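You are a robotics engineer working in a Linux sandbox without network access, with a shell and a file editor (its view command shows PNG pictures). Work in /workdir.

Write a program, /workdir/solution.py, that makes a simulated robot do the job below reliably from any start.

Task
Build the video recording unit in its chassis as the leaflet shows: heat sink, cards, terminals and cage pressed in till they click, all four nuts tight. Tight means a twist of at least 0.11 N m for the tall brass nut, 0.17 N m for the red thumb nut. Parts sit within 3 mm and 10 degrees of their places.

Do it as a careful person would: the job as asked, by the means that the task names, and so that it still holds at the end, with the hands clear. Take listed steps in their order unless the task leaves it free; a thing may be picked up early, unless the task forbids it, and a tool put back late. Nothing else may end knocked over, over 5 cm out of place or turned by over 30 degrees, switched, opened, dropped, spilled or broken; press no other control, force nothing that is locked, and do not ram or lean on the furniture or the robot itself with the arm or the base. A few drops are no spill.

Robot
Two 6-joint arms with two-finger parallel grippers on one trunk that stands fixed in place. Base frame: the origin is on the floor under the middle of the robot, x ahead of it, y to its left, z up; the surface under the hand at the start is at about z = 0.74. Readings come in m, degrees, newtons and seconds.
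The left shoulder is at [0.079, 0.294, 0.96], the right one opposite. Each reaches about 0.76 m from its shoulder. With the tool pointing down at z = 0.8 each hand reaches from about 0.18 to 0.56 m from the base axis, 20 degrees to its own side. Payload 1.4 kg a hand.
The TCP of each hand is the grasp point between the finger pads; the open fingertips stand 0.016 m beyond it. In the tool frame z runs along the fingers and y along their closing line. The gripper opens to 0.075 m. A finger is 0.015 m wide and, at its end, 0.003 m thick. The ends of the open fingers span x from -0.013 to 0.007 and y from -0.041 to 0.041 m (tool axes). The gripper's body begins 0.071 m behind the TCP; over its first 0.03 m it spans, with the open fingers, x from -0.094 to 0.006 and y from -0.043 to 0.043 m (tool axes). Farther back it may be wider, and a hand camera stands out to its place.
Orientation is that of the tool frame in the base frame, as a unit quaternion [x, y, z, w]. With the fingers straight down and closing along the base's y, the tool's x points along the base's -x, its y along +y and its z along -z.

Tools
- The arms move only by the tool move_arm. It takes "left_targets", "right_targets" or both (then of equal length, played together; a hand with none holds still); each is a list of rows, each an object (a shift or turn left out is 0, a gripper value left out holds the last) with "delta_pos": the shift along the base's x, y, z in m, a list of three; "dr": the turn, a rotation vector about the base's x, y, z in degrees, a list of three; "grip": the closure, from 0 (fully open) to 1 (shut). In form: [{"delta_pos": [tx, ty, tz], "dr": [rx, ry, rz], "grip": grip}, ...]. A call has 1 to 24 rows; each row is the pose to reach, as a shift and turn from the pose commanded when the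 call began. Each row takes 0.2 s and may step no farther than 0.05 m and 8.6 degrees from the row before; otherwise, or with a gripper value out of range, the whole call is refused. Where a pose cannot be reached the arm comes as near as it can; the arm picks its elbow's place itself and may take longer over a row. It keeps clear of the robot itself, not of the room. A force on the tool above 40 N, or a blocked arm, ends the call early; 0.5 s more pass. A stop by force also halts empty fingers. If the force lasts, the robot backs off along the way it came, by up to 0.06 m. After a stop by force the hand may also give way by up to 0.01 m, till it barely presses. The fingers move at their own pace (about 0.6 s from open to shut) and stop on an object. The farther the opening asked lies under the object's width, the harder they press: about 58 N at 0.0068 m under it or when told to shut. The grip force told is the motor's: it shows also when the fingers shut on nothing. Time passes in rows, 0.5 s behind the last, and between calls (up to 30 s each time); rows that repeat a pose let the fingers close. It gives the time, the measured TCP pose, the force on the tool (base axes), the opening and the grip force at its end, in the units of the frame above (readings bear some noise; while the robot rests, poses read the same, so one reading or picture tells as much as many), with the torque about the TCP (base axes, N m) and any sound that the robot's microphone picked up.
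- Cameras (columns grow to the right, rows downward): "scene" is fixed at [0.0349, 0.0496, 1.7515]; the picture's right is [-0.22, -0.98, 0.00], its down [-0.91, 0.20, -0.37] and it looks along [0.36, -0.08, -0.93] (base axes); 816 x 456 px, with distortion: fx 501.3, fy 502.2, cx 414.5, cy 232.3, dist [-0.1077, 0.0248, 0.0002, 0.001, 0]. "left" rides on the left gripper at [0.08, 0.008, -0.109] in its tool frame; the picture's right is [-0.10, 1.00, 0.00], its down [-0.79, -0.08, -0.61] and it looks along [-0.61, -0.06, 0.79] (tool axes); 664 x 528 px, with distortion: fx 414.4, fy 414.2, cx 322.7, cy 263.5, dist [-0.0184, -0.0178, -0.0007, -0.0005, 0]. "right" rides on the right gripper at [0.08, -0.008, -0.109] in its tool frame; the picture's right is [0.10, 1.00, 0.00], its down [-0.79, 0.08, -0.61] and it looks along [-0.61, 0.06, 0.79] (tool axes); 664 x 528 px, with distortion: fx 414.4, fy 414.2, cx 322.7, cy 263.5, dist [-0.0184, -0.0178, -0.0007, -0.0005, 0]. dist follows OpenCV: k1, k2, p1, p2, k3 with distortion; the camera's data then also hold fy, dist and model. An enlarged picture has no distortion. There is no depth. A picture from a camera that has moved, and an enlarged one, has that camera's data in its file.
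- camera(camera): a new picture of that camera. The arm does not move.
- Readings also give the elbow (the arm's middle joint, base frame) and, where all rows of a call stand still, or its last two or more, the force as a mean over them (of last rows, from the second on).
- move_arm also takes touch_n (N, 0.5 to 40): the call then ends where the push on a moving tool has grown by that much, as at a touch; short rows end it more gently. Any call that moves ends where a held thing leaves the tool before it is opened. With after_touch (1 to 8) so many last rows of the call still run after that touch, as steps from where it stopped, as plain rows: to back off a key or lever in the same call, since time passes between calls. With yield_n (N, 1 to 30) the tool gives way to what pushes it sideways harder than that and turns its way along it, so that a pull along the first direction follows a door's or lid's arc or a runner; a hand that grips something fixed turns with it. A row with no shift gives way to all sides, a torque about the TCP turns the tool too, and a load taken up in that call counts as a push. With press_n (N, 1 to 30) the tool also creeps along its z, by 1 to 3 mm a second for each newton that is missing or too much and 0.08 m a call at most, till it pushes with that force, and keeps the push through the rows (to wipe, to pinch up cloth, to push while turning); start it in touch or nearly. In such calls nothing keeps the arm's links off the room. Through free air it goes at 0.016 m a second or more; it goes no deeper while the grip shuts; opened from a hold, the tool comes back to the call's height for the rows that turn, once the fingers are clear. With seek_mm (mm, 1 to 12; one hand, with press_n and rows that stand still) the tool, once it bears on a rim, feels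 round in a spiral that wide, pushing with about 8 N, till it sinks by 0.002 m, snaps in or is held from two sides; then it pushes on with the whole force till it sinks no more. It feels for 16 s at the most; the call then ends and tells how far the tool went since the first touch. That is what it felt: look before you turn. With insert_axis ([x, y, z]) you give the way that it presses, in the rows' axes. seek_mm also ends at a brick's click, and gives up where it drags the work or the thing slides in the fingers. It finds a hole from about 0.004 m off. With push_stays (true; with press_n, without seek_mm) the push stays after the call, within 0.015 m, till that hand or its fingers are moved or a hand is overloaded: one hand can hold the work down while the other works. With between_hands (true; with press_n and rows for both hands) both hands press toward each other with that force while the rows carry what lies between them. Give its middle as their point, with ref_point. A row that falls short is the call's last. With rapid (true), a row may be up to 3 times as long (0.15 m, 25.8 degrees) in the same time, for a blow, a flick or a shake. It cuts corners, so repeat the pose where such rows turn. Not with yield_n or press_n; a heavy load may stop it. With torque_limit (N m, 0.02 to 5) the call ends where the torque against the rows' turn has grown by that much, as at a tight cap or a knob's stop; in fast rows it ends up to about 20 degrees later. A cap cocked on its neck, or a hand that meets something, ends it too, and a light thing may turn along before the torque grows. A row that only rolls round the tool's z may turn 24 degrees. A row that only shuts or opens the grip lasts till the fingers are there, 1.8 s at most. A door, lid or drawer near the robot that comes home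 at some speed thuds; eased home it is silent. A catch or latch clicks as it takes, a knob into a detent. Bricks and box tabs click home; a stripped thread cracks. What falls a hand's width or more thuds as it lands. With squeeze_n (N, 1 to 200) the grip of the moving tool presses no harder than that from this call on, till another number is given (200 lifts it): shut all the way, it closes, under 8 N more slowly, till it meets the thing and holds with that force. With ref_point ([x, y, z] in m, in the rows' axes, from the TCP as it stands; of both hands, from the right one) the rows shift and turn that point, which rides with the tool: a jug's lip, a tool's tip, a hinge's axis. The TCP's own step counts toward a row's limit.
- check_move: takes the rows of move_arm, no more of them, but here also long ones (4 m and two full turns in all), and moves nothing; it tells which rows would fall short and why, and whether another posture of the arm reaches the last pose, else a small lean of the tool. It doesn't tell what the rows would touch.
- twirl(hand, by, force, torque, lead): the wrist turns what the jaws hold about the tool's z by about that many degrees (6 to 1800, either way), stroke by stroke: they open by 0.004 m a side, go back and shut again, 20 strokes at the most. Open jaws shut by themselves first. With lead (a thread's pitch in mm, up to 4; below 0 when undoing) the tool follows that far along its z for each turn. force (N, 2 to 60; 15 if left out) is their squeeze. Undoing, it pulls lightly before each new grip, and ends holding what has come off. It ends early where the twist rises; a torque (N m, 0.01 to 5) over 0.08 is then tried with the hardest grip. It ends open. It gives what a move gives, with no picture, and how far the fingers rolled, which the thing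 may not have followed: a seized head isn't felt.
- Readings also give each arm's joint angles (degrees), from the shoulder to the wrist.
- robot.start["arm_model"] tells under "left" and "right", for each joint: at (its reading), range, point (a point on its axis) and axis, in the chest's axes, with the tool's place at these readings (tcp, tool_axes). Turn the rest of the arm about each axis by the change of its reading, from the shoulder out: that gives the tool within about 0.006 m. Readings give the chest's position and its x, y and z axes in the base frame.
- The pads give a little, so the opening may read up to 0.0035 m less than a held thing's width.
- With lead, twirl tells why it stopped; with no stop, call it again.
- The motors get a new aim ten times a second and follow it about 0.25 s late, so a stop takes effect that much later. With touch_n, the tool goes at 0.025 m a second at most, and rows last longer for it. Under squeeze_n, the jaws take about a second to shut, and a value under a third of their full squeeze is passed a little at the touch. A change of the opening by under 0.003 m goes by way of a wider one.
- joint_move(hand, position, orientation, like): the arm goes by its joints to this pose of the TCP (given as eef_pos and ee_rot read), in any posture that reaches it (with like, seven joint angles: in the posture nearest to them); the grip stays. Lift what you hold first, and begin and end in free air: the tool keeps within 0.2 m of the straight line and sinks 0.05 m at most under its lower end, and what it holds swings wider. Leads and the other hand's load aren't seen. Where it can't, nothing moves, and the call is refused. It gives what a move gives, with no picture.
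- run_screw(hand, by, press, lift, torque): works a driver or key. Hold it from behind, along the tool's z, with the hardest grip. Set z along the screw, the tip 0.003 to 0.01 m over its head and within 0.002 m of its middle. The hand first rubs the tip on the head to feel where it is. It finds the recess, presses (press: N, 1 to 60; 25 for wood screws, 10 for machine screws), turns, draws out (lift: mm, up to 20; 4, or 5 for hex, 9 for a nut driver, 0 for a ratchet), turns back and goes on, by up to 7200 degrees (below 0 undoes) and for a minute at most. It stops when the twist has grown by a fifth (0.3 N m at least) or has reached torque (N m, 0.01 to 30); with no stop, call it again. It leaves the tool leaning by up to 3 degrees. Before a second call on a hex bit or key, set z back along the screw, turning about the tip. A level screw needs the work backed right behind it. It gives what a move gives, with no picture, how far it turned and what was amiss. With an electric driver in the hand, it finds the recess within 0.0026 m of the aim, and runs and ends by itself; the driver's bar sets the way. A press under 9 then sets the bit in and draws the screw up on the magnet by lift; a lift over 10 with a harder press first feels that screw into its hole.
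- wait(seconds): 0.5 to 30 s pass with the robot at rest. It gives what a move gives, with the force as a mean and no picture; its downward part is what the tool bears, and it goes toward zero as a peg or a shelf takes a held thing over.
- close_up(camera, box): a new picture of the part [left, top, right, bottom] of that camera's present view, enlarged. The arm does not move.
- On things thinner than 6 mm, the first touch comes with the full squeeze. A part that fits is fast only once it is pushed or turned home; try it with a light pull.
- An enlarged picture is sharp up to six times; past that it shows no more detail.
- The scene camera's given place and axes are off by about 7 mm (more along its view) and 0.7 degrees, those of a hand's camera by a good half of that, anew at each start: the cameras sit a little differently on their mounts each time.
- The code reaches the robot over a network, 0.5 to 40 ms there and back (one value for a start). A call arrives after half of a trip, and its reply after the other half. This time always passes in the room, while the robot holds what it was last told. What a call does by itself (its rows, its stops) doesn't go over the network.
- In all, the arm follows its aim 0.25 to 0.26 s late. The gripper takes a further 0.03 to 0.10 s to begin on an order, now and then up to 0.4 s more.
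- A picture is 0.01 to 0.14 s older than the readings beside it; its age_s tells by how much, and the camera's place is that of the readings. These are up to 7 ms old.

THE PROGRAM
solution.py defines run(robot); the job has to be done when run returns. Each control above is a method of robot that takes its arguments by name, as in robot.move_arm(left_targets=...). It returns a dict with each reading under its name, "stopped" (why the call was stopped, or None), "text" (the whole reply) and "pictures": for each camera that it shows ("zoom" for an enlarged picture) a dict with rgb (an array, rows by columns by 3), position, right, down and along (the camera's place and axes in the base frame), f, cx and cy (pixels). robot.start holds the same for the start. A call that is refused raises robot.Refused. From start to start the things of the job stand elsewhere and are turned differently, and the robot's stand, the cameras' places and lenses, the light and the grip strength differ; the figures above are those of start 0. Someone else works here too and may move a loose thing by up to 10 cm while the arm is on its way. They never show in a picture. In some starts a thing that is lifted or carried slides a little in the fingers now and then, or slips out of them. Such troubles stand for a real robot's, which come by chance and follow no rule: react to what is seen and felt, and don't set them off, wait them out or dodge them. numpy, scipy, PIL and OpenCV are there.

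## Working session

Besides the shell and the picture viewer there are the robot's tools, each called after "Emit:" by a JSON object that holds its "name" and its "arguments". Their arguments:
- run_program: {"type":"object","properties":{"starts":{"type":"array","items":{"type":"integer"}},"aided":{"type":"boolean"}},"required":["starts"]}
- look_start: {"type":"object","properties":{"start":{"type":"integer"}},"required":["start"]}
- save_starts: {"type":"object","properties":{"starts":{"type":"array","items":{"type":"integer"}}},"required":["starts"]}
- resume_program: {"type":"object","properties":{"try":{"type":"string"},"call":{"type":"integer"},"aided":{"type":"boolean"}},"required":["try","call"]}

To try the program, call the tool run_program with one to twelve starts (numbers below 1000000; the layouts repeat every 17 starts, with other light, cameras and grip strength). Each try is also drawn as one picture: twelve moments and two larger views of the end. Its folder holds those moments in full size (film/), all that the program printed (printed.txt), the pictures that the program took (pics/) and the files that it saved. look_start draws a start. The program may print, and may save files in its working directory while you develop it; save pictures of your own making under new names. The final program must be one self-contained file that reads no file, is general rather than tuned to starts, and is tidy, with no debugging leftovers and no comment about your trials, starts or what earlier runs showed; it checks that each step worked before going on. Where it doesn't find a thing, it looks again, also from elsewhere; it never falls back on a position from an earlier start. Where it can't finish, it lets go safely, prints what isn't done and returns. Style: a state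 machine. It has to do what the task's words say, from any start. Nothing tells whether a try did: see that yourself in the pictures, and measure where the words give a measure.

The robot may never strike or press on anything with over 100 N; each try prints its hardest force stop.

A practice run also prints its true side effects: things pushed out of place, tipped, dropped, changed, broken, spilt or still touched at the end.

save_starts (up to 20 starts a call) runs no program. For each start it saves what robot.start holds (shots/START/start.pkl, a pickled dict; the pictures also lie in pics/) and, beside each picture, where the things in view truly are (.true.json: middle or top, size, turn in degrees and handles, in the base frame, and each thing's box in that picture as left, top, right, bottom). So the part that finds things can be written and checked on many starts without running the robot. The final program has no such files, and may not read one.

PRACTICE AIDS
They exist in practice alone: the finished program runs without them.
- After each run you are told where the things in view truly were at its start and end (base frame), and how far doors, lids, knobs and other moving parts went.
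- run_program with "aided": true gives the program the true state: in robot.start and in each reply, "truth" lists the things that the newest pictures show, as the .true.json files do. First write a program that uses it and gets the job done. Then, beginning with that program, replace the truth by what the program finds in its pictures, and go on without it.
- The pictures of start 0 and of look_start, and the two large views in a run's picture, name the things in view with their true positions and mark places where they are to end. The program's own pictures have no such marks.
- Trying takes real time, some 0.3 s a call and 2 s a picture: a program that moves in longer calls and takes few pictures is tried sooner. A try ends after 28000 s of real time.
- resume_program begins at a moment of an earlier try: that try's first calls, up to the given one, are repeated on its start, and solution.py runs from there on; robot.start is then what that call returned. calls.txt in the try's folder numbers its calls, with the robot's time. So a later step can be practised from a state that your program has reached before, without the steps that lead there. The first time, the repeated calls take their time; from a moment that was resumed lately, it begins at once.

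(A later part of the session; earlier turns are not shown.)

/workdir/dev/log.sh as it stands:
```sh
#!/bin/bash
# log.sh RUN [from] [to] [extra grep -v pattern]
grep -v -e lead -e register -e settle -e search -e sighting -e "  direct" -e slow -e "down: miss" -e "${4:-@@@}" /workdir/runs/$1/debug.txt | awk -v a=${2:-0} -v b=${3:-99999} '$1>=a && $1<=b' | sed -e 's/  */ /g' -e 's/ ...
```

```bash
cd /workdir && W=170 dev/log.sh 025_start9 400 780 "at grip" | grep -v -e "closed:" 
```

```text
 400 756.4 true [-8.0, -6.2, 21.0] yaw -91.0 tilt 29 [8.0, 35.0]
 400 756.4 held 0.74/0.83 n34 from anchor [-2.1 0. -1.4 -0.3 -3.3 0.4] SLID
 400 756.4 seen at [2.6 0. 0.9 0.6 -0. -1.1]
 406 761.6 true [4.0, 5.8, 27.0] yaw -76.0 tilt 90 [25.0, 28.0]
 406 761.6 seated 0.41 c0.36 s0.46 n54 off [0.3 0.5 0.6 0.8 -0. -0.]
 409 767.3 true [4.0, 5.8, 27.0] yaw -76.0 tilt 90 [25.0, 28.0]
 413 774.7 true [4.0, 5.8, 27.0] yaw -76.0 tilt 90 [25.0, 28.0]
 413 774.7 located 0.49 c0.00 s0.00 at [3.7 -13.4 -4.4] up [-0.3 0.25 0.92]
 423 786.1 rummage coin cell at [2. 0. 20.]: 0.88 c0.83 s0.30
 424 786.1 rummage coin cell at [5. 10. 20.]: 0.87 c0.85 s0.86
 428 795.9 true [4.0, 5.8, 27.0] yaw -76.0 tilt 90 [25.0, 28.0]
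 432 803.2 true [4.0, 5.8, 27.0] yaw -76.0 tilt 90 [25.0, 28.0]
 432 803.2 located 0.86 c0.81 s0.99 at [10.9 -1.4 26.4] up [-0.02 -1. 0.02]
 432 803.2 no plan
 432 803.2 GIVE UP coin cell
 434 835.3 == heat sink [6. 39. 12.6]
 434 835.3 plan 3.8 left w32 lean 24>24 onto seat [-247. 147. 9.] > [6. 39. 13.]
 438 844.9 true [-247.0, 147.8, 9.0] yaw 147.0 tilt 0 [0.0, 19.0]
 438 844.9 seen 0.89 c0.49 s1.00 moved 1.7 0.3
 445 855.5 true [6.0, 37.8, 37.0] yaw 90.0 tilt 1 [27.0, 47.0]
 445 855.5 held 0.89/0.89 n1142 from anchor [-0.5 0. -0.6 0.3 -0.3 -0.3] 
 446 858.9 lowered to 0.0: [-0.8 -0.8 0.9 -0. 0.1 -0.1] 
 447 859.7 push 2: off [-0.6 -0.3 -0.] turn [0. 0.1 -0.] F [-3.5 1. 3.1] w 30.7 
 449 859.7 true [5.0, 38.8, 23.0] yaw 90.0 tilt 0 [14.0, 33.0]
 449 859.7 held 0.88/0.88 n1143 from anchor [-0.6 0. -0.6 0.3 -0.1 -0.3] 
 449 859.7 seen at [0.3 0.2 1.2 0.1 0.2 -0.]
 450 864.8 wiggle: off [0. -0.8 -0.5] turn [0.1 -0. -0.1] snap
 451 865.5 push 2: off [0.3 -0.8 1.2] turn [-0. -0.2 -0.2] F [6.1 -4. 3.1] w 30.7 snap
 457 870.9 true [5.0, 38.8, 22.0] yaw 90.0 tilt 0 [13.0, 32.0]
 457 870.9 seated 0.91 c0.82 s0.74 n1186 off [0.1 0.1 0.4 0.1 0.1 -0.1]
 457 870.9 == power card [20. 77. 11.6]
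 457 870.9 plan 1.6 left w10 lean 27>27 onto seat [-134. 359. 6.] > [20. 77. 12.]
 460 875.6 true [-134.0, 358.8, 6.0] yaw 119.0 tilt 1 [-10.0, 22.0]
 460 875.6 seen 0.82 c0.78 s1.00 moved 0.2 0.4
 468 888.5 true [20.0, 75.8, 49.0] yaw 90.0 tilt 0 [33.0, 65.0]
 468 888.5 held 0.75/0.75 n507 from anchor [-0. -0.1 0.1 -0.3 0. 0.4] 
 469 892.0 lowered to 1.0: [-0.4 -0.1 5.4 -0.2 -0.2 0.2] 
 470 892.8 push 2: off [-0.9 -0. 3.7] turn [0.1 0. 0.] F [-4.1 2.2 2.3] w 9.2 
 472 892.8 true [19.0, 76.8, 33.0] yaw 90.0 tilt 0 [17.0, 49.0]
 472 892.8 held 0.75/0.75 n486 from anchor [-0.1 -0. 0.1 -0.1 0.2 0.2] 
 472 892.8 seen at [-0.6 -0.1 5.6 -0.2 0.2 0.1]
 473 898.1 wiggle: off [-0.8 -0.6 0.1] turn [-0.2 -0. -0.] 
 474 898.8 push 2: off [-0.7 -0.8 4.9] turn [-0.2 -0. -0.] F [1.4 -0.7 5.6] w 9.2 
 476 898.8 true [19.0, 76.8, 33.0] yaw 90.0 tilt 1 [17.0, 49.0]
 476 898.8 held 0.75/0.75 n486 from anchor [-0.1 0. 0.1 0.1 0.3 0.2] 
 476 898.8 seen at [-0.6 -0. 5.4 -0.4 0. 0.]
 477 900.8 push 6: off [-1.5 0.1 3.5] turn [-0.3 0.2 -0.1] F [-5.2 3.4 6.7] w 9.2 
 478 901.5 push 9: off [-1.9 -0. 1.6] turn [-0.2 0.3 -0.2] F [-1. 0.6 9.2] w 9.2 
 479 902.2 push 12: off [-2.1 0.2 0.8] turn [-0.2 0.3 -0.2] F [3.1 -1.7 11.6] w 9.2 
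 480 903.0 push 15: off [-1.8 1.9 -3.2] turn [0.1 0.5 0.1] F [4.8 -3.2 14.] w 9.2 snap
 486 908.0 true [19.0, 76.8, 27.0] yaw 90.0 tilt 0 [11.0, 44.0]
 486 908.0 seated 0.81 c0.75 s0.86 n556 off [-0. -0. -0.3 -0.2 -0.6 0.2]
 486 908.0 == memory card [-28. 27. 11.6]
 486 908.0 plan 1.4 left w4 lean 24>24 onto seat [-75. 168. 14.] > [-28. 27. 12.]
 489 913.5 true [-75.0, 167.8, 14.0] yaw -90.0 tilt 0 [0.0, 28.0]
 489 913.5 seen 0.81 c0.76 s0.77 moved 0.2 0.1
 497 925.7 true [-29.0, 25.8, 48.0] yaw -90.0 tilt 1 [34.0, 62.0]
 497 925.7 held 0.77/0.77 n215 from anchor [-0.5 0.1 0.1 0.1 -0.7 -0.3] 
 500 928.5 true [-29.0, 26.8, 41.0] yaw -90.0 tilt 1 [27.0, 55.0]
 500 928.5 held 0.77/0.79 n218 from anchor [-0.3 -0.1 0.3 0.5 0.1 0.1] 
 501 931.5 lowered to 1.1: [-0.8 -0.3 4.6 -0. -0.1 -0.1] 
 502 932.3 push 2: off [-0.2 0.8 3.9] turn [-0. -0.2 0.1] F [3. -1.3 4.] w 3.4 
 504 932.3 true [-29.0, 26.8, 31.0] yaw -90.0 tilt 1 [17.0, 45.0]
 504 932.3 held 0.77/0.79 n197 from anchor [-0.9 0.1 0.1 0.2 -1.7 -0.4] 
 504 932.3 seen at [-0.2 -1.4 5.8 -1.7 -0.3 0.6]
 505 937.5 wiggle: off [-0.3 -1.8 0.3] turn [-0.6 0.1 0.] 
 506 938.4 push 2: off [-0.2 -2.2 5.3] turn [-0.6 -0.1 0.1] F [8.4 -2.6 3.8] w 3.4 
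 508 938.4 true [-29.0, 26.8, 31.0] yaw -90.0 tilt 1 [17.0, 46.0]
 508 938.4 held 0.79/0.81 n202 from anchor [-0.8 0.1 0.2 0.3 -1.5 -0.4] 
 508 938.4 seen at [-0.2 -1.3 5.8 -0.5 0.1 0.1]
 509 940.1 push 6: off [-0.7 -1.1 4.4] turn [-0.7 -0.1 0.] F [7.1 -2.7 6.3] w 3.4 
 510 941.1 push 9: off [-1.2 0.1 2.2] turn [-0.3 0.2 0.1] F [-6.5 2.6 8.2] w 3.4 
 511 941.9 push 12: off [-1.2 -0.1 1.7] turn [-0.2 0.1 0.1] F [3.1 -1.1 12.3] w 3.4 
 512 942.6 push 15: off [-1.9 -0.7 -0.2] turn [-0.4 0.2 -0.] F [-1.9 1.6 15.5] w 3.4 
 513 943.3 push 18: off [-2.4 -1.4 -3.] turn [-0.4 0.1 -0.3] F [5.1 -1.5 16.3] w 3.4 snap
 519 948.9 true [-29.0, 26.8, 25.0] yaw -90.0 tilt 1 [11.0, 40.0]
 519 948.9 seated 0.77 c0.78 s0.68 n453 off [-0.5 0.2 -0.2 0.5 -0.3 -0.4]
 519 948.9 == terminal [46. 57. 11.6]
 519 948.9 plan 18.5 left w24 lean 33>33 onto seat [-248. 52. 9.] > [46. 57. 12.]
 522 981.7 true [-290.0, 95.8, -1.0] yaw -90.0 tilt 0 [-10.0, 9.0]
 522 981.7 true [-247.0, 51.8, 9.0] yaw -17.0 tilt 0 [0.0, 19.0]
 522 981.7 seen 0.84 c0.84 s1.00 moved 2.7 0.3
 529 992.9 true [-290.0, 95.8, -1.0] yaw -90.0 tilt 0 [-10.0, 9.0]
 529 992.9 true [42.0, 42.8, 42.0] yaw 89.0 tilt 2 [32.0, 52.0]
 529 992.9 held 0.85/0.85 n380 from anchor [-1.4 -0.1 -1.2 0.2 1. 0.3] 
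 533 995.6 true [-290.0, 95.8, -1.0] yaw -90.0 tilt 0 [-10.0, 9.0]
 533 995.6 true [42.0, 54.8, 34.0] yaw 90.0 tilt 3 [24.0, 44.0]
 533 995.6 held 0.85/0.85 n380 from anchor [-1.3 -0.1 -1.2 0.2 0.7 0.2] 
 534 998.4 lowered to 0.0: [2.2 -1.7 4.6 -0.3 -0.9 0.2] 
 535 999.3 push 2: off [0.1 -1. -1.7] turn [-0.2 -0.3 0.2] F [-7.6 5. 1.3] w 22.7 snap
 541 1004.4 true [-290.0, 95.8, -1.0] yaw -90.0 tilt 0 [-10.0, 9.0]
 541 1004.4 true [45.0, 56.8, 21.0] yaw 90.0 tilt 0 [12.0, 31.0]
 541 1004.4 seated 0.82 c0.81 s0.80 n384 off [0.2 -0.1 0.4 -0. -0.7 -0.3]
 541 1004.4 == terminal [46. 25. 11.6]
 541 1004.4 plan 10.0 left w10 lean 0>0 onto ground [-291. 97. -1.] > [-133. 369. -10.]
 544 1012.8 true [-290.0, 95.8, -1.0] yaw -90.0 tilt 0 [-10.0, 9.0]
 544 1012.8 true [45.0, 56.8, 21.0] yaw 90.0 tilt 0 [12.0, 31.0]
 544 1012.8 seen 0.84 c0.85 s1.00 moved 2.5 0.1
 551 1030.0 true [-131.0, 370.8, 13.0] yaw -90.0 tilt 1 [4.0, 23.0]
 551 1030.0 true [45.0, 56.8, 21.0] yaw 90.0 tilt 0 [12.0, 31.0]
 551 1030.0 held 0.77/0.77 n217 from anchor [-0.2 -0. -0.3 0.4 0.7 0.3] 
 552 1032.7 lowered to 0.0: [-1.6 -0. -0.1 0.2 0.6 0.1] 
 556 1037.5 plan 3.5 left w24 lean 36>36 onto seat [-133. 369. -1.] > [46. 25. 12.]
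 559 1041.3 true [-135.0, 369.8, 0.0] yaw -90.0 tilt 0 [-10.0, 9.0]
 559 1041.3 true [45.0, 56.8, 21.0] yaw 90.0 tilt 0 [12.0, 31.0]
 559 1041.3 seen 0.82 c0.82 s1.00 moved 0.8 0.8
 567 1052.0 true [45.0, 20.8, 37.0] yaw -90.0 tilt 0 [27.0, 46.0]
 567 1052.0 true [45.0, 56.8, 21.0] yaw 90.0 tilt 0 [12.0, 31.0]
 567 1052.0 held 0.81/0.81 n400 from anchor [-0.2 -0.1 -0.4 -0.2 1.7 -0.2] 
 568 1055.1 lowered to 0.0: [0.4 -0.1 2.6 -0.2 -0.1 -0.] 
 569 1055.8 push 2: off [-0.5 -1. 1.] turn [-0.1 0. -0.1] F [5.6 -2.7 2.6] w 23.0 
 571 1055.8 true [44.0, 24.8, 22.0] yaw -90.0 tilt 2 [12.0, 32.0]
 571 1055.8 true [45.0, 56.8, 21.0] yaw 90.0 tilt 0 [12.0, 31.0]
 571 1055.8 held 0.80/0.80 n259 from anchor [-0.2 -0.1 -0.3 0.2 1.1 0.1] 
 571 1055.8 seen at [0.3 -0.2 0.9 -0.3 -0.4 -0.5]
 572 1057.3 push 6: off [-0.8 -0.8 -1.] turn [-0.1 0.2 -0.5] F [5.2 -3. 5.4] w 23.0 snap
 578 1062.9 true [45.0, 23.8, 21.0] yaw -90.0 tilt 0 [12.0, 31.0]
 578 1062.9 true [45.0, 55.8, 21.0] yaw 90.0 tilt 0 [12.0, 31.0]
 578 1062.9 seated 0.83 c0.85 s0.84 n397 off [0.4 -0.2 0.4 -0.1 -1.3 -0.1]
 578 1062.9 == fan [-48. 40. 6.]
 578 1062.9 plan 2.6 left w10 lean 34>33 onto seat [-270. 245. 14.] > [-48. 40. 6.]
 581 1068.3 true [-271.0, 247.8, 15.0] yaw 0.0 tilt 21 [-10.0, 41.0]
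 581 1068.3 seen 0.76 c0.84 s1.00 moved 2.7 3.2
 588 1081.8 true [-44.0, 44.8, 58.0] yaw -156.0 tilt 90 [38.0, 78.0]
 588 1081.8 held 0.82/0.82 n251 from anchor [-0.8 -0. -0.6 -0.3 0.4 -0.1] 
 591 1084.2 true [-51.0, 41.8, 47.0] yaw 57.0 tilt 90 [27.0, 67.0]
 591 1084.2 held 0.83/0.83 n253 from anchor [-0.7 -0.3 -0.6 0.5 0.2 1.] 
 592 1087.5 lowered to 8.0: [0.1 0.1 12.7 0. 0. 0.1] 
 593 1088.2 push 2: off [1.1 0.6 3.3] turn [-0.2 -0.1 0.2] F [-3.4 1.4 2.2] w 9.2 
 595 1088.2 true [-48.0, 39.8, 39.0] yaw 144.0 tilt 90 [19.0, 59.0]
 595 1088.2 held 0.84/0.84 n251 from anchor [-0.4 -0.2 -0.8 0.7 0.5 0.8] 
 595 1088.2 seen at [0.5 -0.4 12.3 -0. 0.2 -0.]
 596 1094.7 wiggle: off [0.6 0.3 -7.6] turn [0.1 -0.3 -0.5] 
 598 1096.6 push 2: off [0.7 0. -0.] turn [-0. -0.1 0.1] F [3.3 -2.1 2.4] w 9.2 
 600 1096.6 true [-48.0, 39.8, 26.0] yaw 163.0 tilt 90 [6.0, 46.0]
 600 1096.6 held 0.70/0.73 n150 from anchor [-0.1 0. -0.8 -0.1 2.5 -0.1] 
 600 1096.6 seen at [0.6 0.9 -0.8 2.2 -0.2 1.2]
 606 1103.9 true [-48.0, 38.8, 26.0] yaw -53.0 tilt 90 [6.0, 46.0]
 606 1103.9 seated 0.81 c0.88 s0.83 n304 off [0.6 0.7 0. 1. 0.8 0.4]
 606 1103.9 == filter [-58. 40. 6.]
 606 1103.9 plan 0.7 left w3 lean 12>12 onto seat [-195. 18. 28.] > [-58. 40. 6.]
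 609 1107.8 true [-195.0, 17.8, 28.0] yaw -90.0 tilt 0 [0.0, 56.0]
 609 1107.8 seen 0.75 c0.67 s0.88 moved 5.5 167.1
 612 1121.4 true [-195.0, 17.8, 28.0] yaw -90.0 tilt 0 [0.0, 56.0]
 616 1128.7 true [-195.0, 17.8, 28.0] yaw -90.0 tilt 0 [0.0, 56.0]
 616 1128.7 located 0.75 c0.68 s1.00 at [-194.1 17.9 0.2] up [0.01 -0. 1.]
 616 1128.7 plan 0.7 left w3 lean 12>12 onto seat [-194. 18. 28.] > [-58. 40. 6.]
 619 1133.1 true [-195.0, 17.8, 28.0] yaw -90.0 tilt 0 [0.0, 56.0]
 619 1133.1 seen 0.81 c0.85 s0.93 moved 0.8 2.0
 626 1141.0 true [-60.0, 41.8, 84.0] yaw -90.0 tilt 1 [56.0, 113.0]
 626 1141.0 held 0.77/0.77 n294 from anchor [-0. -0.1 0.5 -0. 0.5 -0.1] 
 630 1144.6 true [-58.0, 39.8, 57.0] yaw -90.0 tilt 1 [29.0, 86.0]
 630 1144.6 held 0.73/0.73 n296 from anchor [0.4 -0.1 0.2 0.1 -0. -0.] 
 631 1147.7 lowered to 7.7: [0.8 -0.1 9.1 -0.3 0.1 0.2] 
 633 1150.0 push 2: off [-0.1 -0.8 -0.2] turn [0. -0.1 -0.] F [8.5 -5.1 2.5] w 1.9 
 635 1150.0 true [-59.0, 39.8, 34.0] yaw -90.0 tilt 1 [6.0, 62.0]
 635 1150.0 held 0.77/0.77 n206 from anchor [-0.2 -0.1 0.4 0.6 -0.8 -0.] 
 635 1150.0 seen at [-0.8 -1.5 -0.5 -0.7 0.3 -0.2]
 641 1155.5 true [-59.0, 39.8, 34.0] yaw -90.0 tilt 0 [6.0, 62.0]
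 641 1155.5 seated 0.78 c0.87 s0.95 n374 off [-0.9 -0. -0.3 0.1 0.8 -0.4]
 641 1155.5 == cage [0. -60. 6.]
 641 1155.5 plan 2.4 right w4 lean 24>24 onto seat [-210. -75. 20.] > [0. -60. 6.]
 645 1168.4 true [-209.0, -75.2, 20.0] yaw 16.0 tilt 0 [0.0, 40.0]
 645 1168.4 seen 0.63 c0.89 s0.75 moved 1.3 0.1
 652 1183.2 true [0.0, -51.2, 134.0] yaw -90.0 tilt 6 [108.0, 160.0]
 652 1183.2 held 0.62/0.62 n1077 from anchor [1.2 0.1 0.5 0.2 -0.2 0.1] 
 657 1189.5 true [-4.0, -59.2, 44.0] yaw -90.0 tilt 0 [24.0, 64.0]
 657 1189.5 held 0.60/0.60 n1076 from anchor [1.2 0. -0. 0. -0.3 0.1] 
 658 1194.3 lowered to 3.0: [0.5 -0.2 3.7 -0. -0.3 -0.2] 
 660 1196.2 push 2: off [-0.6 -0.1 0.3] turn [-0.3 -0.2 -0.1] F [6.1 3.1 2.4] w 2.8 
 662 1196.2 true [-1.0, -61.2, 27.0] yaw -90.0 tilt 0 [7.0, 47.0]
 662 1196.2 held 0.61/0.61 n1023 from anchor [1.3 -0. -0. 0. -0.3 0.1] 
 662 1196.2 seen at [0.8 -0.6 0.6 -0.2 -0.4 -0.1]
 663 1201.2 push 6: off [-1.1 -1.4 -2.8] turn [-0.2 0.2 -0.1] F [-8.6 -3.3 3.4] w 2.8 snap
 669 1205.9 true [-1.0, -61.2, 26.0] yaw -90.0 tilt 0 [6.0, 46.0]
 669 1205.9 seated 0.67 c0.82 s0.49 n1369 off [0.6 0.2 0.2 0.2 -0.1 -0.1]
 669 1205.9 == disk [0. -44. 8.7]
 669 1205.9 plan 1.5 right w15 lean 27>27 onto seat [-160. -157. 35.] > [0. -44. 9.]
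 672 1210.0 true [-160.0, -157.2, 35.0] yaw -90.0 tilt 0 [0.0, 70.0]
 672 1210.0 true [-160.0, -223.2, 35.0] yaw -89.0 tilt 1 [0.0, 70.0]
 672 1210.0 seen 0.54 c0.86 s1.00 moved 81.2 3.7
 672 1210.0 plan 1.3 right w15 lean 24>27 onto seat [-82. -135. 42.] > [0. -44. 9.]
 675 1216.1 true [-160.0, -157.2, 35.0] yaw -90.0 tilt 0 [0.0, 70.0]
 675 1216.1 true [-160.0, -222.2, 35.0] yaw -89.0 tilt 0 [0.0, 70.0]
 675 1216.1 seen 0.52 c0.26 s0.82 moved 44.5 173.9
 675 1216.1 plan 1.5 right w15 lean 27>27 onto seat [-160. -222. 35.] > [0. -44. 9.]
 678 1218.8 true [-160.0, -157.2, 35.0] yaw -90.0 tilt 0 [0.0, 70.0]
 678 1218.8 true [-160.0, -222.2, 35.0] yaw -89.0 tilt 0 [0.0, 70.0]
 678 1218.8 seen 0.82 c0.87 s0.79 moved 2.1 0.8
 688 1231.3 true [-160.0, -157.2, 35.0] yaw -90.0 tilt 0 [0.0, 70.0]
 688 1231.3 true [12.0, -37.2, 156.0] yaw -89.0 tilt 7 [116.0, 197.0]
 688 1231.3 held 0.84/0.85 n178 from anchor [-1. -0.3 2.6 -0.4 -0.3 0.4] 
 693 1237.6 true [-160.0, -157.2, 35.0] yaw -90.0 tilt 0 [0.0, 70.0]
 693 1237.6 true [-6.0, -46.2, 69.0] yaw -90.0 tilt 1 [33.0, 105.0]
 693 1237.6 held 0.78/0.79 n178 from anchor [-0.6 -0.3 2.1 -0.3 -0.2 0.4] 
 694 1244.0 lowered to 13.3: [-0.6 -0.4 17.6 0.2 -0.2 0.2] 
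 695 1244.7 push 2: off [-0.6 -1.7 -0.4] turn [-0.2 0.1 -0.2] F [1. -0.4 -1.1] w 14.8 
 697 1244.7 true [-160.0, -157.2, 35.0] yaw -90.0 tilt 0 [0.0, 70.0]
 697 1244.7 true [-1.0, -45.2, 59.0] yaw -90.0 tilt 0 [24.0, 94.0]
 697 1244.7 held 0.69/0.71 n178 from anchor [-0.7 -0.3 2.4 -0.5 -0.3 0.5] 
 697 1244.7 seen at [2.1 -0.3 13.8 0.1 -0.1 -0.2]
 698 1252.8 wiggle: off [2.7 -2.6 -12.5] turn [0.1 0.1 -0.6] 
 700 1254.7 push 2: off [2.2 -1.1 -0.6] turn [0.2 -0.4 -0.1] F [7.1 3.4 0.7] w 14.8 
 702 1254.7 true [-160.0, -157.2, 35.0] yaw -90.0 tilt 0 [0.0, 70.0]
 702 1254.7 true [-1.0, -45.2, 44.0] yaw -90.0 tilt 0 [9.0, 79.0]
 702 1254.7 held 0.73/0.74 n165 from anchor [-0.6 -0.3 2.1 -0.4 -0.6 0.4] 
 702 1254.7 seen at [2.1 -0.6 -0.8 0. -0.8 -0.2]
 709 1262.0 true [-160.0, -157.2, 35.0] yaw -90.0 tilt 0 [0.0, 70.0]
 709 1262.0 true [-1.0, -45.2, 44.0] yaw -90.0 tilt 0 [9.0, 79.0]
 709 1262.0 seated 0.69 c0.90 s0.71 n175 off [0.1 0.4 -0.7 0.5 0. 0.2]
 709 1262.0 == disk [0. -76. 8.7]
 728 1303.2 rummage disk at [-15. -142. 47.]: 0.44 c0.46 s0.63
 744 1340.5 plan 1.2 right w15 lean 24>24 onto seat [-160. -157. 35.] > [0. -76. 9.]
 747 1346.5 true [-160.0, -157.2, 35.0] yaw -90.0 tilt 0 [0.0, 70.0]
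 747 1346.5 true [-1.0, -45.2, 44.0] yaw -90.0 tilt 0 [9.0, 79.0]
 747 1346.5 seen 0.82 c0.89 s0.84 moved 1.1 0.5
 758 1359.0 true [5.0, -77.2, 84.0] yaw -90.0 tilt 1 [48.0, 120.0]
 758 1359.0 true [-1.0, -45.2, 44.0] yaw -90.0 tilt 0 [9.0, 79.0]
 758 1359.0 held 0.79/0.79 n196 from anchor [-0.6 -0. 1.2 1.2 0.2 -0.1] 
 759 1364.7 lowered to 13.3: [-3.5 -0.8 16.3 -0.3 0.4 -0.2] 
 760 1365.8 push 2: off [-3.2 -2.1 3.1] turn [-0.3 0.5 -0.] F [7.4 3.5 3.6] w 14.7 
 762 1365.8 true [-5.0, -78.2, 62.0] yaw -90.0 tilt 1 [27.0, 98.0]
 762 1365.8 true [-1.0, -45.2, 44.0] yaw -90.0 tilt 0 [9.0, 79.0]
 762 1365.8 held 0.74/0.75 n177 from anchor [-0.7 -0.1 1.2 0.9 0. -0.1] 
 762 1365.8 seen at [-2. -1. 17.1 -0.2 0.2 -0.1]
 763 1371.0 wiggle: off [2. -0.6 -13.2] turn [-0.4 0.1 -0.4] 
 765 1372.9 push 2: off [1.8 -0.3 -1.] turn [-0.1 -0.4 -0.2] F [4.3 1.5 0.9] w 14.6 
 767 1372.9 true [-1.0, -77.2, 44.0] yaw -90.0 tilt 1 [9.0, 80.0]
 767 1372.9 true [-1.0, -45.2, 44.0] yaw -90.0 tilt 0 [9.0, 79.0]
 767 1372.9 held 0.77/0.77 n166 from anchor [-0.6 -0.1 1.1 0.5 0.4 0.] 
 767 1372.9 seen at [1.6 -0.1 -0.5 0.2 0.1 -0.1]
 773 1378.7 true [-1.0, -77.2, 44.0] yaw -90.0 tilt 0 [9.0, 79.0]
 773 1378.7 true [-1.0, -45.2, 44.0] yaw -90.0 tilt 0 [9.0, 79.0]
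 773 1378.7 seated 0.77 c0.90 s0.71 n202 off [0.6 -0.1 -0.7 -0.3 0.1 -0.]
 773 1378.7 == lid [0. 0. 20.]
 773 1378.7 plan 28.8 right w28 lean 46>45 onto seat [6. -224. 41.] > [0. 0. 20.]
 776 1386.0 true [8.0, -225.2, 41.0] yaw -90.0 tilt 0 [0.0, 83.0]
 776 1386.0 seen 0.93 c0.88 s0.67 moved 2.7 0.2
 779 1392.8 TROUBLE in grip: the fingers did not get round the part
```

```bash
cd /workdir && awk '$1>=387 && $1<=406' runs/025_start9/debug.txt | cut -c1-170 | sed 's/  */ /g'; W=150 dev/log.sh 025_start9 773 1300 "true" | grep -v -e "held 0" -e "closed:" | head -120
```

```text
 387 745.1 closed: width 1.9 of 3.2 squeeze 54.9 miss [ 1.3 -0.7 0.6]
 388 746.4 settle [1.2 1.3 8.7] 0.8
 389 747.5 settle [-1.2 -0.5 -5.4] 0.5
 392 750.2 true [-7.0, -5.2, 47.0] yaw -90.0 tilt 28 [33.0, 60.0]
 392 750.2 register 0.65 n781 shift 1.8 miss [-3.8 0.1 -0.2 0.2 0.4 0.2] 
 392 750.2 held 0.89/0.89 n69 from anchor [-0.4 -0. -0.2 -0.9 -0.4 -0.7] 
 393 752.1 settle [-0.9 -1. -4.8] 0.7
 394 753.0 settle [1.3 3.4 5.9] 1.0
 396 753.0 true [-11.0, -10.2, 30.0] yaw -91.0 tilt 28 [16.0, 43.0]
 396 753.0 register 0.50 n724 shift 1.4 miss [-2.5 0.1 2.8 0.6 -0.1 0.3] 
 396 753.0 held 0.92/0.92 n68 from anchor [-0.4 -0. -0.2 -0.9 -0.4 -0.6] 
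 397 755.6 lowered to 1.1: [3.7 1.9 5. 0.8 0. 0.1] 
 398 756.4 push 2: off [ 9.4 7.6 13.2] turn [ 2. -2.3 0.1] F [4.2 3.8 3. ] w 1.9 
 400 756.4 true [-8.0, -6.2, 21.0] yaw -91.0 tilt 29 [8.0, 35.0]
 400 756.4 register 0.69 n658 shift 1.3 miss [-10.3 -6.8 -13.3 -1. 2. 0. ] ODD
 400 756.4 held 0.74/0.83 n34 from anchor [-2.1 0. -1.4 -0.3 -3.3 0.4] SLID
 400 756.4 seen at [ 2.6 0. 0.9 0.6 -0. -1.1]
 403 760.4 settle [-1.9 -1.1 -1.2] 0.3
 406 761.6 true [4.0, 5.8, 27.0] yaw -76.0 tilt 90 [25.0, 28.0]
 406 761.6 register 0.60 n760 shift 1.3 miss [-0.3 -1.9 -0.3 -0. 0.2 -0.1] 
 406 761.6 seated 0.41 c0.36 s0.46 n54 off [ 0.3 0.5 0.6 0.8 -0. -0. ]
 406 761.6 search right gains [44, 44] missing []
 773 1378.7 seated 0.77 c0.90 s0.71 n202 off [0.6 -0.1 -0.7 -0.3 0.1 -0.]
 773 1378.7 == lid [0. 0. 20.]
 773 1378.7 plan 28.8 right w28 lean 46>45 onto seat [6. -224. 41.] > [0. 0. 20.]
 776 1386.0 seen 0.93 c0.88 s0.67 moved 2.7 0.2
 779 1392.8 at grip: miss [-0.9 -0.3 -4.6] 0.6 force [-3.7 0.3 1.]
 779 1392.8 TROUBLE in grip: the fingers did not get round the part
 781 1395.1 plan 30.5 right w28 lean 45>45 onto seat [9. -225. 41.] > [0. 0. 20.]
 784 1397.1 seen 0.91 c0.89 s0.70 moved 0.6 0.3
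 788 1402.1 at grip: miss [-3.6 2. -15.2] 2.6 force [-7.9 2.8 -1.]
 788 1402.1 TROUBLE in grip: the fingers did not get round the part
 799 1419.7 located 0.77 c0.87 s1.00 at [7.3 -224.7 -0.5] up [-0.01 0. 1.]
 799 1419.7 plan 30.0 right w28 lean 46>45 onto seat [8. -225. 41.] > [0. 0. 20.]
 802 1424.9 seen 0.89 c0.88 s0.70 moved 0.4 0.6
 804 1427.8 at grip: miss [-1.2 0.8 -0.9] 0.4 force [-1.3 0.2 0.8]
 816 1451.0 lowered to 7.1: [3.7 2. 17.4 0.3 -1.6 0.4] 
 817 1451.8 push 2: off [4.5 0.7 8.3] turn [0.1 -1.8 0.5] F [-10.1 -1.1 0.6] w 27.4 
 819 1451.8 seen at [-5.2 -2.1 12. -1.5 3.9 0.4]
 820 1458.3 wiggle: off [0.1 -4.8 -14.9] turn [-1.8 0.2 -0.6] 
 822 1460.2 push 2: off [-0.2 -2. -2.8] turn [-0.6 0.3 -0.6] F [5.4 -0.1 -0.3] w 27.3 
 824 1460.2 seen at [-0.5 1. -2. 0.9 -0.3 -0.2]
 831 1470.6 seated 0.84 c0.89 s0.59 n639 off [-0.2 -2.3 -0.8 -1.9 -0.8 -0.1]
 837 1485.2 located 0.71 c0.89 s0.76 at [-1.1 -1.5 18.4] up [-0. -0.02 1.]
 837 1485.2 plan 10.6 left w28 lean 58>57 onto seat [-1. -0. 60.] > [0. 0. 20.]
 841 1498.6 seen 0.72 c0.83 s0.24 moved 0.6 0.7
 843 1501.7 at grip: miss [0.2 0.1 0.5] 0.2 force [3.2 -0.7 0.4]
 855 1515.9 lowered to 7.0: [-0.6 -0.4 11.8 -0.5 0.1 -0.1] 
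 856 1516.6 push 2: off [-0.3 0.3 4.2] turn [-0.5 0.1 -0.] F [-0.7 -0.8 -0.6] w 27.9 
 858 1516.6 seen at [-0.3 0.3 11.2 -0.5 0.1 -0.]
 859 1522.3 wiggle: off [-0.5 2.4 -8.5] turn [0.5 0.2 0.1] 
 861 1524.2 push 2: off [0.2 1.6 0.] turn [0.2 0. -0.] F [4.8 -1.2 -0.7] w 27.9 
 863 1524.2 seen at [0.2 1.4 0. 0.1 0. -0.]
 870 1531.6 seated 0.74 c0.80 s0.18 n588 off [-1.5 -1. -1.2 -1.2 0.3 -0.3]
 876 1538.5 located 0.83 c0.82 s0.75 at [-1.9 -0.9 19.] up [-0.01 -0.03 1.]
 876 1538.5 plan 9.9 left w28 lean 58>57 onto seat [-2. 0. 60.] > [0. 0. 20.]
 879 1545.4 seen 0.74 c0.81 s0.21 moved 1.9 0.2
 883 1551.0 at grip: miss [0. -0. -1.1] 0.1 force [1.2 0.7 1.2]
 895 1565.7 lowered to 7.0: [-1.5 0.4 3. 0. 0.3 -0.1] 
 897 1567.6 push 2: off [-0.7 0.5 -0.4] turn [-0.1 0.2 -0.] F [7.7 -1.8 0.7] w 27.5 
 899 1567.6 seen at [-0.8 0.3 -0.4 -0.1 0.2 -0.]
 906 1576.7 seated 0.72 c0.79 s0.21 n538 off [-1.1 -1.1 -1.8 -1.4 0.4 0.]
 913 1588.8 located 0.84 c0.82 s0.74 at [-1.4 -1.5 18.8] up [-0. -0.02 1.]
 913 1588.8 plan 9.7 left w28 lean 55>54 onto seat [-1. -0. 60.] > [0. 0. 20.]
 916 1598.7 seen 0.74 c0.80 s0.24 moved 1.3 0.1
 920 1604.1 at grip: miss [-0.4 0.2 -1.2] 0.2 force [-1.7 0.9 0.6]
 932 1617.8 lowered to 7.0: [-1.4 0. 4.3 -0.1 0.2 -0.3] 
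 934 1619.8 push 2: off [-1.5 -0.3 -1.1] turn [-0.1 0.1 -0.2] F [0.5 1.3 -0.6] w 27.4 
 936 1619.8 seen at [-1.4 -0.5 -1. -0.2 0. -0.1]
 943 1626.5 seated 0.74 c0.83 s0.22 n605 off [-1.9 -1. -1.4 -1.2 0.4 -0.]
 950 1639.9 located 0.71 c0.81 s0.70 at [-0.4 -1.1 17.6] up [0.04 -0.02 1.]
 950 1639.9 plan 9.7 left w28 lean 55>54 onto seat [-2. -0. 59.] > [0. 0. 20.]
 953 1646.2 seen 0.64 c0.81 s0.25 moved 0.5 1.5
 956 1650.3 at grip: miss [0.6 0.9 -0.5] 0.3 force [0.3 1.2 0.1]
 968 1664.3 lowered to 7.0: [-0.4 0.2 11.7 -0.3 0.1 -0.1] 
 969 1665.0 push 2: off [-0.5 0.3 4.4] turn [-0. -0.1 -0.2] F [6.1 -1.5 -0.7] w 27.7 
 971 1665.0 seen at [-0.4 0.5 11.5 -0. -0.2 -0.1]
 972 1670.3 wiggle: off [-0.7 3. -11.2] turn [0.8 0. -0.] 
 974 1672.1 push 2: off [-2. -0.2 -1.1] turn [0.3 0. -0.1] F [-4. 0.9 -2.4] w 27.7 
 976 1672.1 seen at [-1.2 -1.8 -1.1 -0.7 -0.6 -0.]
 983 1681.6 seated 0.72 c0.80 s0.25 n537 off [-1.5 -0.7 -1.7 -0.9 0.3 -0.1]
 989 1690.4 located 0.85 c0.84 s0.71 at [-1.5 -1.7 18.6] up [-0. -0.02 1.]
 989 1690.4 plan 9.7 left w28 lean 55>54 onto seat [-1. -1. 60.] > [0. 0. 20.]
 992 1699.5 seen 0.61 c0.82 s0.26 moved 0.9 0.3
 995 1703.7 at grip: miss [-0.1 0.9 -0.2] 0.1 force [1.8 -0.7 -0.5]
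1010 1720.4 lowered to 7.0: [0.8 -0.7 8.5 -0.3 -0.1 -0.] 
1012 1722.5 push 2: off [-1.7 -0.9 -1.1] turn [-0.2 -0. -0.2] F [-7. 1.2 -1.1] w 27.8 
1014 1722.5 seen at [-1.7 -0.9 -1.1 -0.2 -0. -0.3]
1021 1729.4 seated 0.78 c0.84 s0.21 n621 off [-1.2 -1. -1.5 -1.3 0.2 -0.3]
1028 1741.9 located 0.84 c0.84 s0.71 at [-1.8 -1.5 18.3] up [-0.01 -0.03 1.]
1028 1741.9 plan 9.9 left w28 lean 58>57 onto seat [-2. -0. 60.] > [0. 0. 20.]
1031 1752.1 seen 0.75 c0.80 s0.20 moved 1.2 0.2
1035 1757.2 at grip: miss [0.3 0.9 -0.6] 0.2 force [1.4 -0.9 -0.6]
1047 1771.6 lowered to 7.0: [-1.2 -0.1 4.7 0.1 0.2 -0.1] 
1049 1773.5 push 2: off [-1. 0.4 -1.] turn [0.1 0. -0.2] F [3.3 -2. -1.9] w 27.5 
1051 1773.5 seen at [-1.1 0.3 -0.9 0. 0.1 -0.2]
1058 1779.7 seated 0.72 c0.81 s0.21 n563 off [-1.1 -1.1 -1.8 -1.4 0.4 0.]
1064 1789.7 located 0.65 c0.85 s0.67 at [0.1 -1.8 17.3] up [0.05 -0.03 1.]
1064 1789.7 plan 9.9 left w28 lean 56>54 onto seat [-2. -1. 59.] > [0. 0. 20.]
1067 1798.9 seen 0.64 c0.79 s0.24 moved 1.5 2.5
1072 1805.1 at grip: miss [0.7 0.9 -1.9] 0.2 force [-1.3 1.3 0.3]
1084 1818.5 lowered to 7.0: [1. 0.4 9.3 -0.4 -0.4 0.1] 
1086 1820.9 push 2: off [-0.4 1.7 -1.2] turn [-0.1 -0.1 0.] F [-4.7 -0.1 -0.8] w 27.6 
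1088 1820.9 seen at [-0.3 1.3 -1.1 -0.2 -0.1 0.1]
1095 1827.7 seated 0.77 c0.82 s0.22 n705 off [-0.9 -0.7 -2.2 -1. 0.3 -0.]
1101 1840.3 located 0.86 c0.83 s0.73 at [-1.8 -1.1 18.4] up [-0.01 -0.03 1.]
1101 1840.3 plan 9.8 left w28 lean 56>54 onto seat [-1. 0. 60.] > [0. 0. 20.]
1104 1847.0 seen 0.77 c0.82 s0.24 moved 1.6 0.2
1110 1854.5 at grip: miss [-0.7 -0. -3.3] 0.2 force [-2.1 0.5 0.3]
1110 1854.5 TROUBLE in grip: the fingers did not get round the part
1118 1864.6 located 0.66 c0.85 s0.66 at [-0.9 -1.5 17.9] up [0.03 -0.02 1.]
1118 1864.6 plan 9.7 left w28 lean 55>54 onto seat [-2. -0. 59.] > [0. 0. 20.]
1121 1873.9 seen 0.67 c0.83 s0.25 moved 0.7 1.5
1124 1878.3 at grip: miss [-0.4 -0.3 -1.2] 0.2 force [5.2 -1.4 0.7]
1136 1892.5 lowered to 7.0: [0.4 0.2 8.9 -0.2 -0.2 0.] 
1138 1894.6 push 2: off [-0.8 1.5 0.1] turn [0.1 0.1 -0.] F [4.2 -2.3 -1.7] w 27.7 
1140 1894.6 seen at [-0.6 1.1 0.2 -0.1 -0. -0.]
1147 1905.5 seated 0.79 c0.82 s0.21 n747 off [-0.7 -0.6 -2.2 -1.2 0.3 -0.]
1153 1921.5 located 0.84 c0.84 s0.69 at [-1.2 -1.5 17.7] up [-0. -0.03 1.]
1153 1921.5 plan 9.8 left w28 lean 55>54 onto seat [-1. -0. 59.] > [0. 0. 20.]
1156 1930.5 seen 0.74 c0.83 s0.26 moved 0.7 0.3
1162 1937.9 at grip: miss [0.1 0.3 -2.2] 0.1 force [-1.8 -0.1 0.]
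1174 1951.9 lowered to 7.0: [-0.4 -0.8 6.5 -0.4 -0. 0.1] 
1176 1954.0 push 2: off [-0.8 0.9 -1.6] turn [-0.1 0.3 0.1] F [-6.9 0.6 -1.4] w 27.8 
1178 1954.0 seen at [-0.8 1. -1.6 -0.1 0.3 0.1]
1185 1963.7 seated 0.73 c0.80 s0.25 n599 off [-1. -0.9 -2. -1.3 0.3 0.1]
1192 1976.3 located 0.82 c0.82 s0.73 at [-1.6 -1.1 18.2] up [-0. -0.03 1.]
1192 1976.3 plan 9.9 left w28 lean 56>54 onto seat [-1. -0. 60.] > [0. 0. 20.]
1195 1983.8 seen 0.73 c0.83 s0.26 moved 1.0 0.3
1197 1987.3 at grip: miss [0.6 1.2 -0.9] 0.2 force [3.2 -1.1 0.9]
1209 2001.5 lowered to 7.0: [-1.1 0.3 5.3 0.1 0.4 -0.] 
1211 2003.3 push 2: off [-1.7 -0.2 -1.] turn [-0. 0.2 -0.1] F [7. -1.5 -1.3] w 27.9 
1213 2003.3 seen at [-1.6 -0.2 -0.9 -0. 0.2 -0.1]
1220 2014.6 seated 0.71 c0.79 s0.25 n542 off [-1.3 -1.1 -1.9 -1.4 0.5 0.3]
1226 2026.5 located 0.71 c0.82 s0.75 at [-0.9 -1.6 17.2] up [0.04 -0.02 1.]
1226 2026.5 plan 9.7 left w28 lean 55>54 onto seat [-2. -1. 59.] > [0. 0. 20.]
1229 2033.9 seen 0.66 c0.82 s0.25 moved 1.0 1.7
1233 2039.0 at grip: miss [0.3 0.5 -1.1] 0.1 force [-1.1 -0.4 0.4]
1245 2053.1 lowered to 7.0: [0.4 -0.4 9.7 -0.3 -0.2 0.1] 
1246 2053.8 push 2: off [-1.2 1.2 -1.5] turn [0.3 -0. -0.1] F [5.6 -3.1 -2.1] w 27.8 
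1248 2053.8 seen at [-1.1 0.7 5.5 0.1 -0.1 -0.]
1249 2060.6 wiggle: off [-1.1 2. -6.3] turn [0.5 0.1 0.] 
```

```bash
cd /workdir && awk '$1>=773 && $1<=831' runs/025_start9/debug.txt | grep -v -e search -e lead| cut -c1-150 | sed 's/  */ /g'; grep '!!' runs/025_start*/debug.txt | cut -c1-220 | head -30
```

```text
 773 1378.7 true [-1.0, -77.2, 44.0] yaw -90.0 tilt 0 [9.0, 79.0]
 773 1378.7 true [-1.0, -45.2, 44.0] yaw -90.0 tilt 0 [9.0, 79.0]
 773 1378.7 register 0.53 n575 shift 1.1 miss [ 0.5 0.8 0.5 -0.2 0.1 -0.2] 
 773 1378.7 seated 0.77 c0.90 s0.71 n202 off [ 0.6 -0.1 -0.7 -0.3 0.1 -0. ]
 773 1378.7 == lid [ 0. 0. 20.]
 773 1378.7 direct inf; pick [inf, inf] seat [np.float64(4.7), np.float64(6.0)]
 773 1378.7 direct 21.8; pick [inf, np.float64(14.0)] seat [np.float64(4.6), np.float64(4.9)]
 773 1378.7 plan 28.8 right w28 lean 46>45 onto seat [ 6. -224. 41.] > [ 0. 0. 20.]
 776 1386.0 true [8.0, -225.2, 41.0] yaw -90.0 tilt 0 [0.0, 83.0]
 776 1386.0 register 0.62 n444 shift 1.4 miss [-2.8 4.1 2.9 -0.9 -0.5 0.4] ODD
 776 1386.0 seen 0.93 c0.88 s0.67 moved 2.7 0.2
 777 1390.7 settle [-2.4 -1.7 -1.2] 0.7
 778 1391.7 settle [ 0.4 0.3 -0.9] 0.5
 779 1392.8 at grip: miss [-0.9 -0.3 -4.6] 0.6 force [-3.7 0.3 1. ]
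 779 1392.8 TROUBLE in grip: the fingers did not get round the part
 780 1394.2 settle [-0.6 -0.9 -0.8] 0.2
 781 1395.1 direct inf; pick [inf, inf] seat [np.float64(4.7), np.float64(6.8)]
 781 1395.1 direct 23.5; pick [inf, np.float64(14.1)] seat [np.float64(4.6), np.float64(5.4)]
 781 1395.1 plan 30.5 right w28 lean 45>45 onto seat [ 9. -225. 41.] > [ 0. 0. 20.]
 784 1397.1 true [8.0, -225.2, 41.0] yaw -90.0 tilt 0 [0.0, 83.0]
 784 1397.1 register 0.62 n447 shift 1.3 miss [-3.8 2.3 1.2 -0.4 -0.8 0.3] 
 784 1397.1 seen 0.91 c0.89 s0.70 moved 0.6 0.3
 785 1399.1 settle [-2.8 0. -3.3] 0.4
 786 1400.0 settle [ 3.3 -0.7 2.3] 0.4
 787 1401.0 settle [ 3.1 -1.8 12.1] 2.5
 788 1402.1 at grip: miss [ -3.6 2. -15.2] 2.6 force [-7.9 2.8 -1. ]
 788 1402.1 TROUBLE in grip: the fingers did not get round the part
 789 1403.4 settle [ -4.1 1.2 -12.1] 2.6
 790 1404.6 settle [-0.5 0.2 -2. ] 0.3
 795 1412.8 true [8.0, -225.2, 41.0] yaw -90.0 tilt 0 [0.0, 83.0]
 795 1412.8 register 0.58 n295 shift 1.2 miss [ 0.9 -0.7 -0.7 0.2 -0.2 -0.2] 
 799 1419.7 true [8.0, -225.2, 41.0] yaw -90.0 tilt 0 [0.0, 83.0]
 799 1419.7 register 0.72 n935 shift 1.2 miss [ 2.3 -1. 0.3 -0. -0.4 0.1] 
 799 1419.7 located 0.77 c0.87 s1.00 at [ 7.3 -224.7 -0.5] up [-0.01 0. 1. ]
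 799 1419.7 direct inf; pick [inf, inf] seat [np.float64(4.7), np.float64(6.0)]
 799 1419.7 direct 23.0; pick [inf, np.float64(14.0)] seat [np.float64(4.6), np.float64(5.1)]
 799 1419.7 plan 30.0 right w28 lean 46>45 onto seat [ 8. -225. 41.] > [ 0. 0. 20.]
 802 1424.9 true [8.0, -225.2, 41.0] yaw -90.0 tilt 0 [0.0, 83.0]
 802 1424.9 register 0.61 n501 shift 1.2 miss [-0.8 1.9 2.1 -0.7 -0.6 0.2] 
 802 1424.9 seen 0.89 c0.88 s0.70 moved 0.4 0.6
 803 1426.6 settle [-0.4 0.3 -1.3] 0.5
 804 1427.8 at grip: miss [-1.2 0.8 -0.9] 0.4 force [-1.3 0.2 0.8]
 805 1428.7 closed: width 27.6 of 28.0 squeeze 55.2 miss [-3.4 0.6 0.1]
 806 1430.5 settle [ 2.9 4. 20.6] 3.1
 807 1431.8 settle [ 0.8 0.9 -0.1] 1.2
 810 1435.5 true [-8.0, -2.2, 147.0] yaw -91.0 tilt 6 [98.0, 197.0]
 810 1435.5 register 0.52 n95 shift 1.1 miss [-0.4 -1.3 -1.7 -0.4 -0.2 0.1] 
 810 1435.5 held 0.60/0.64 n653 from anchor [ 0.1 -0.1 0.6 -0.6 -0.3 -1.1] 
 812 1446.0 settle [-4.7 1.2 0.8] 1.7
 813 1446.9 settle [-3.8 0.9 1.3] 0.8
 815 1446.9 true [-5.0, -1.2, 82.0] yaw -90.0 tilt 5 [32.0, 132.0]
 815 1446.9 register 0.36 n81 shift 1.1 miss [ 0.5 -0.1 -0.5 0.4 0.2 0.2] 
 815 1446.9 held 0.60/0.65 n658 from anchor [ 0.2 -0.2 0.6 -0.8 -0.8 -1.3] 
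 815 1446.9 slow align 8.7
 816 1451.0 lowered to 7.1: [ 3.7 2. 17.4 0.3 -1.6 0.4] 
 817 1451.8 push 2: off [4.5 0.7 8.3] turn [ 0.1 -1.8 0.5] F [-10.1 -1.1 0.6] w 27.4 
 819 1451.8 true [-4.0, -2.2, 78.0] yaw -90.0 tilt 4 [29.0, 126.0]
 819 1451.8 register 0.61 n69 shift 1.1 miss [ 0.5 -1.7 0. -0.1 -0.5 -0.2] 
 819 1451.8 held 0.59/0.66 n655 from anchor [-0.4 -1.3 2.8 3.5 -2.2 3. ] SLID
 819 1451.8 seen at [-5.2 -2.1 12. -1.5 3.9 0.4]
 820 1458.3 wiggle: off [ 0.1 -4.8 -14.9] turn [-1.8 0.2 -0.6] 
 822 1460.2 push 2: off [-0.2 -2. -2.8] turn [-0.6 0.3 -0.6] F [ 5.4 -0.1 -0.3] w 27.3 
 824 1460.2 true [-1.0, -1.2, 62.0] yaw -90.0 tilt 1 [19.0, 106.0]
 824 1460.2 register 0.49 n55 shift 1.1 miss [ 0.5 -1.1 -0.8 -0. -0.4 -0.1] 
 824 1460.2 held 0.69/0.69 n624 from anchor [-0.5 -0.3 -0.3 -0.5 1.3 -0.7] 
 824 1460.2 seen at [-0.5 1. -2. 0.9 -0.3 -0.2]
 824 1460.2 slow lower 7.0
 827 1468.3 settle [ -0.9 -4.2 -19. ] 3.3
 828 1469.7 settle [ 1.5 -0.1 -3. ] 0.5
 831 1470.6 true [-1.0, -0.2, 61.0] yaw -90.0 tilt 1 [17.0, 105.0]
 831 1470.6 register 0.61 n131 shift 1.1 miss [ 0.4 -1.6 0.1 -0.2 -0.5 -0.3] 
 831 1470.6 seated 0.84 c0.89 s0.59 n639 off [-0.2 -2.3 -0.8 -1.9 -0.8 -0.1]
 831 1470.6 slow inspect 6.2
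runs/025_start3/debug.txt: 976 1736.6   !! move_arm stopped in row 3 (left hand): the held thing left the tool; the commanded pose is now the measured one
runs/025_start3/debug.txt:1000 1771.0   !! move_arm stopped in row 16 (left hand): the held thing left the tool; the commanded pose is now the measured one
runs/025_start3/debug.txt:1030 1806.2   !! move_arm stopped in row 3 (left hand): the held thing left the tool; the commanded pose is now the measured one
runs/025_start3/debug.txt:1052 1838.6   !! move_arm stopped in row 14 (left hand): the held thing left the tool; the commanded pose is now the measured one
runs/025_start3/debug.txt:1078 1874.5   !! move_arm stopped in row 11 (left hand): the held thing left the tool; the commanded pose is now the measured one
runs/025_start3/debug.txt:1101 1902.8   !! move_arm stopped in row 3 (left hand): the held thing left the tool; the commanded pose is now the measured one
runs/025_start3/debug.txt:1120 1927.5   !! move_arm stopped in row 3 (left hand): the held thing left the tool; the commanded pose is now the measured one
runs/025_start3/debug.txt:1142 1961.7   !! move_arm stopped in row 15 (left hand): the held thing left the tool; the commanded pose is now the measured one
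runs/025_start3/debug.txt:1168 1997.1   !! move_arm stopped in row 11 (left hand): the held thing left the tool; the commanded pose is now the measured one
```

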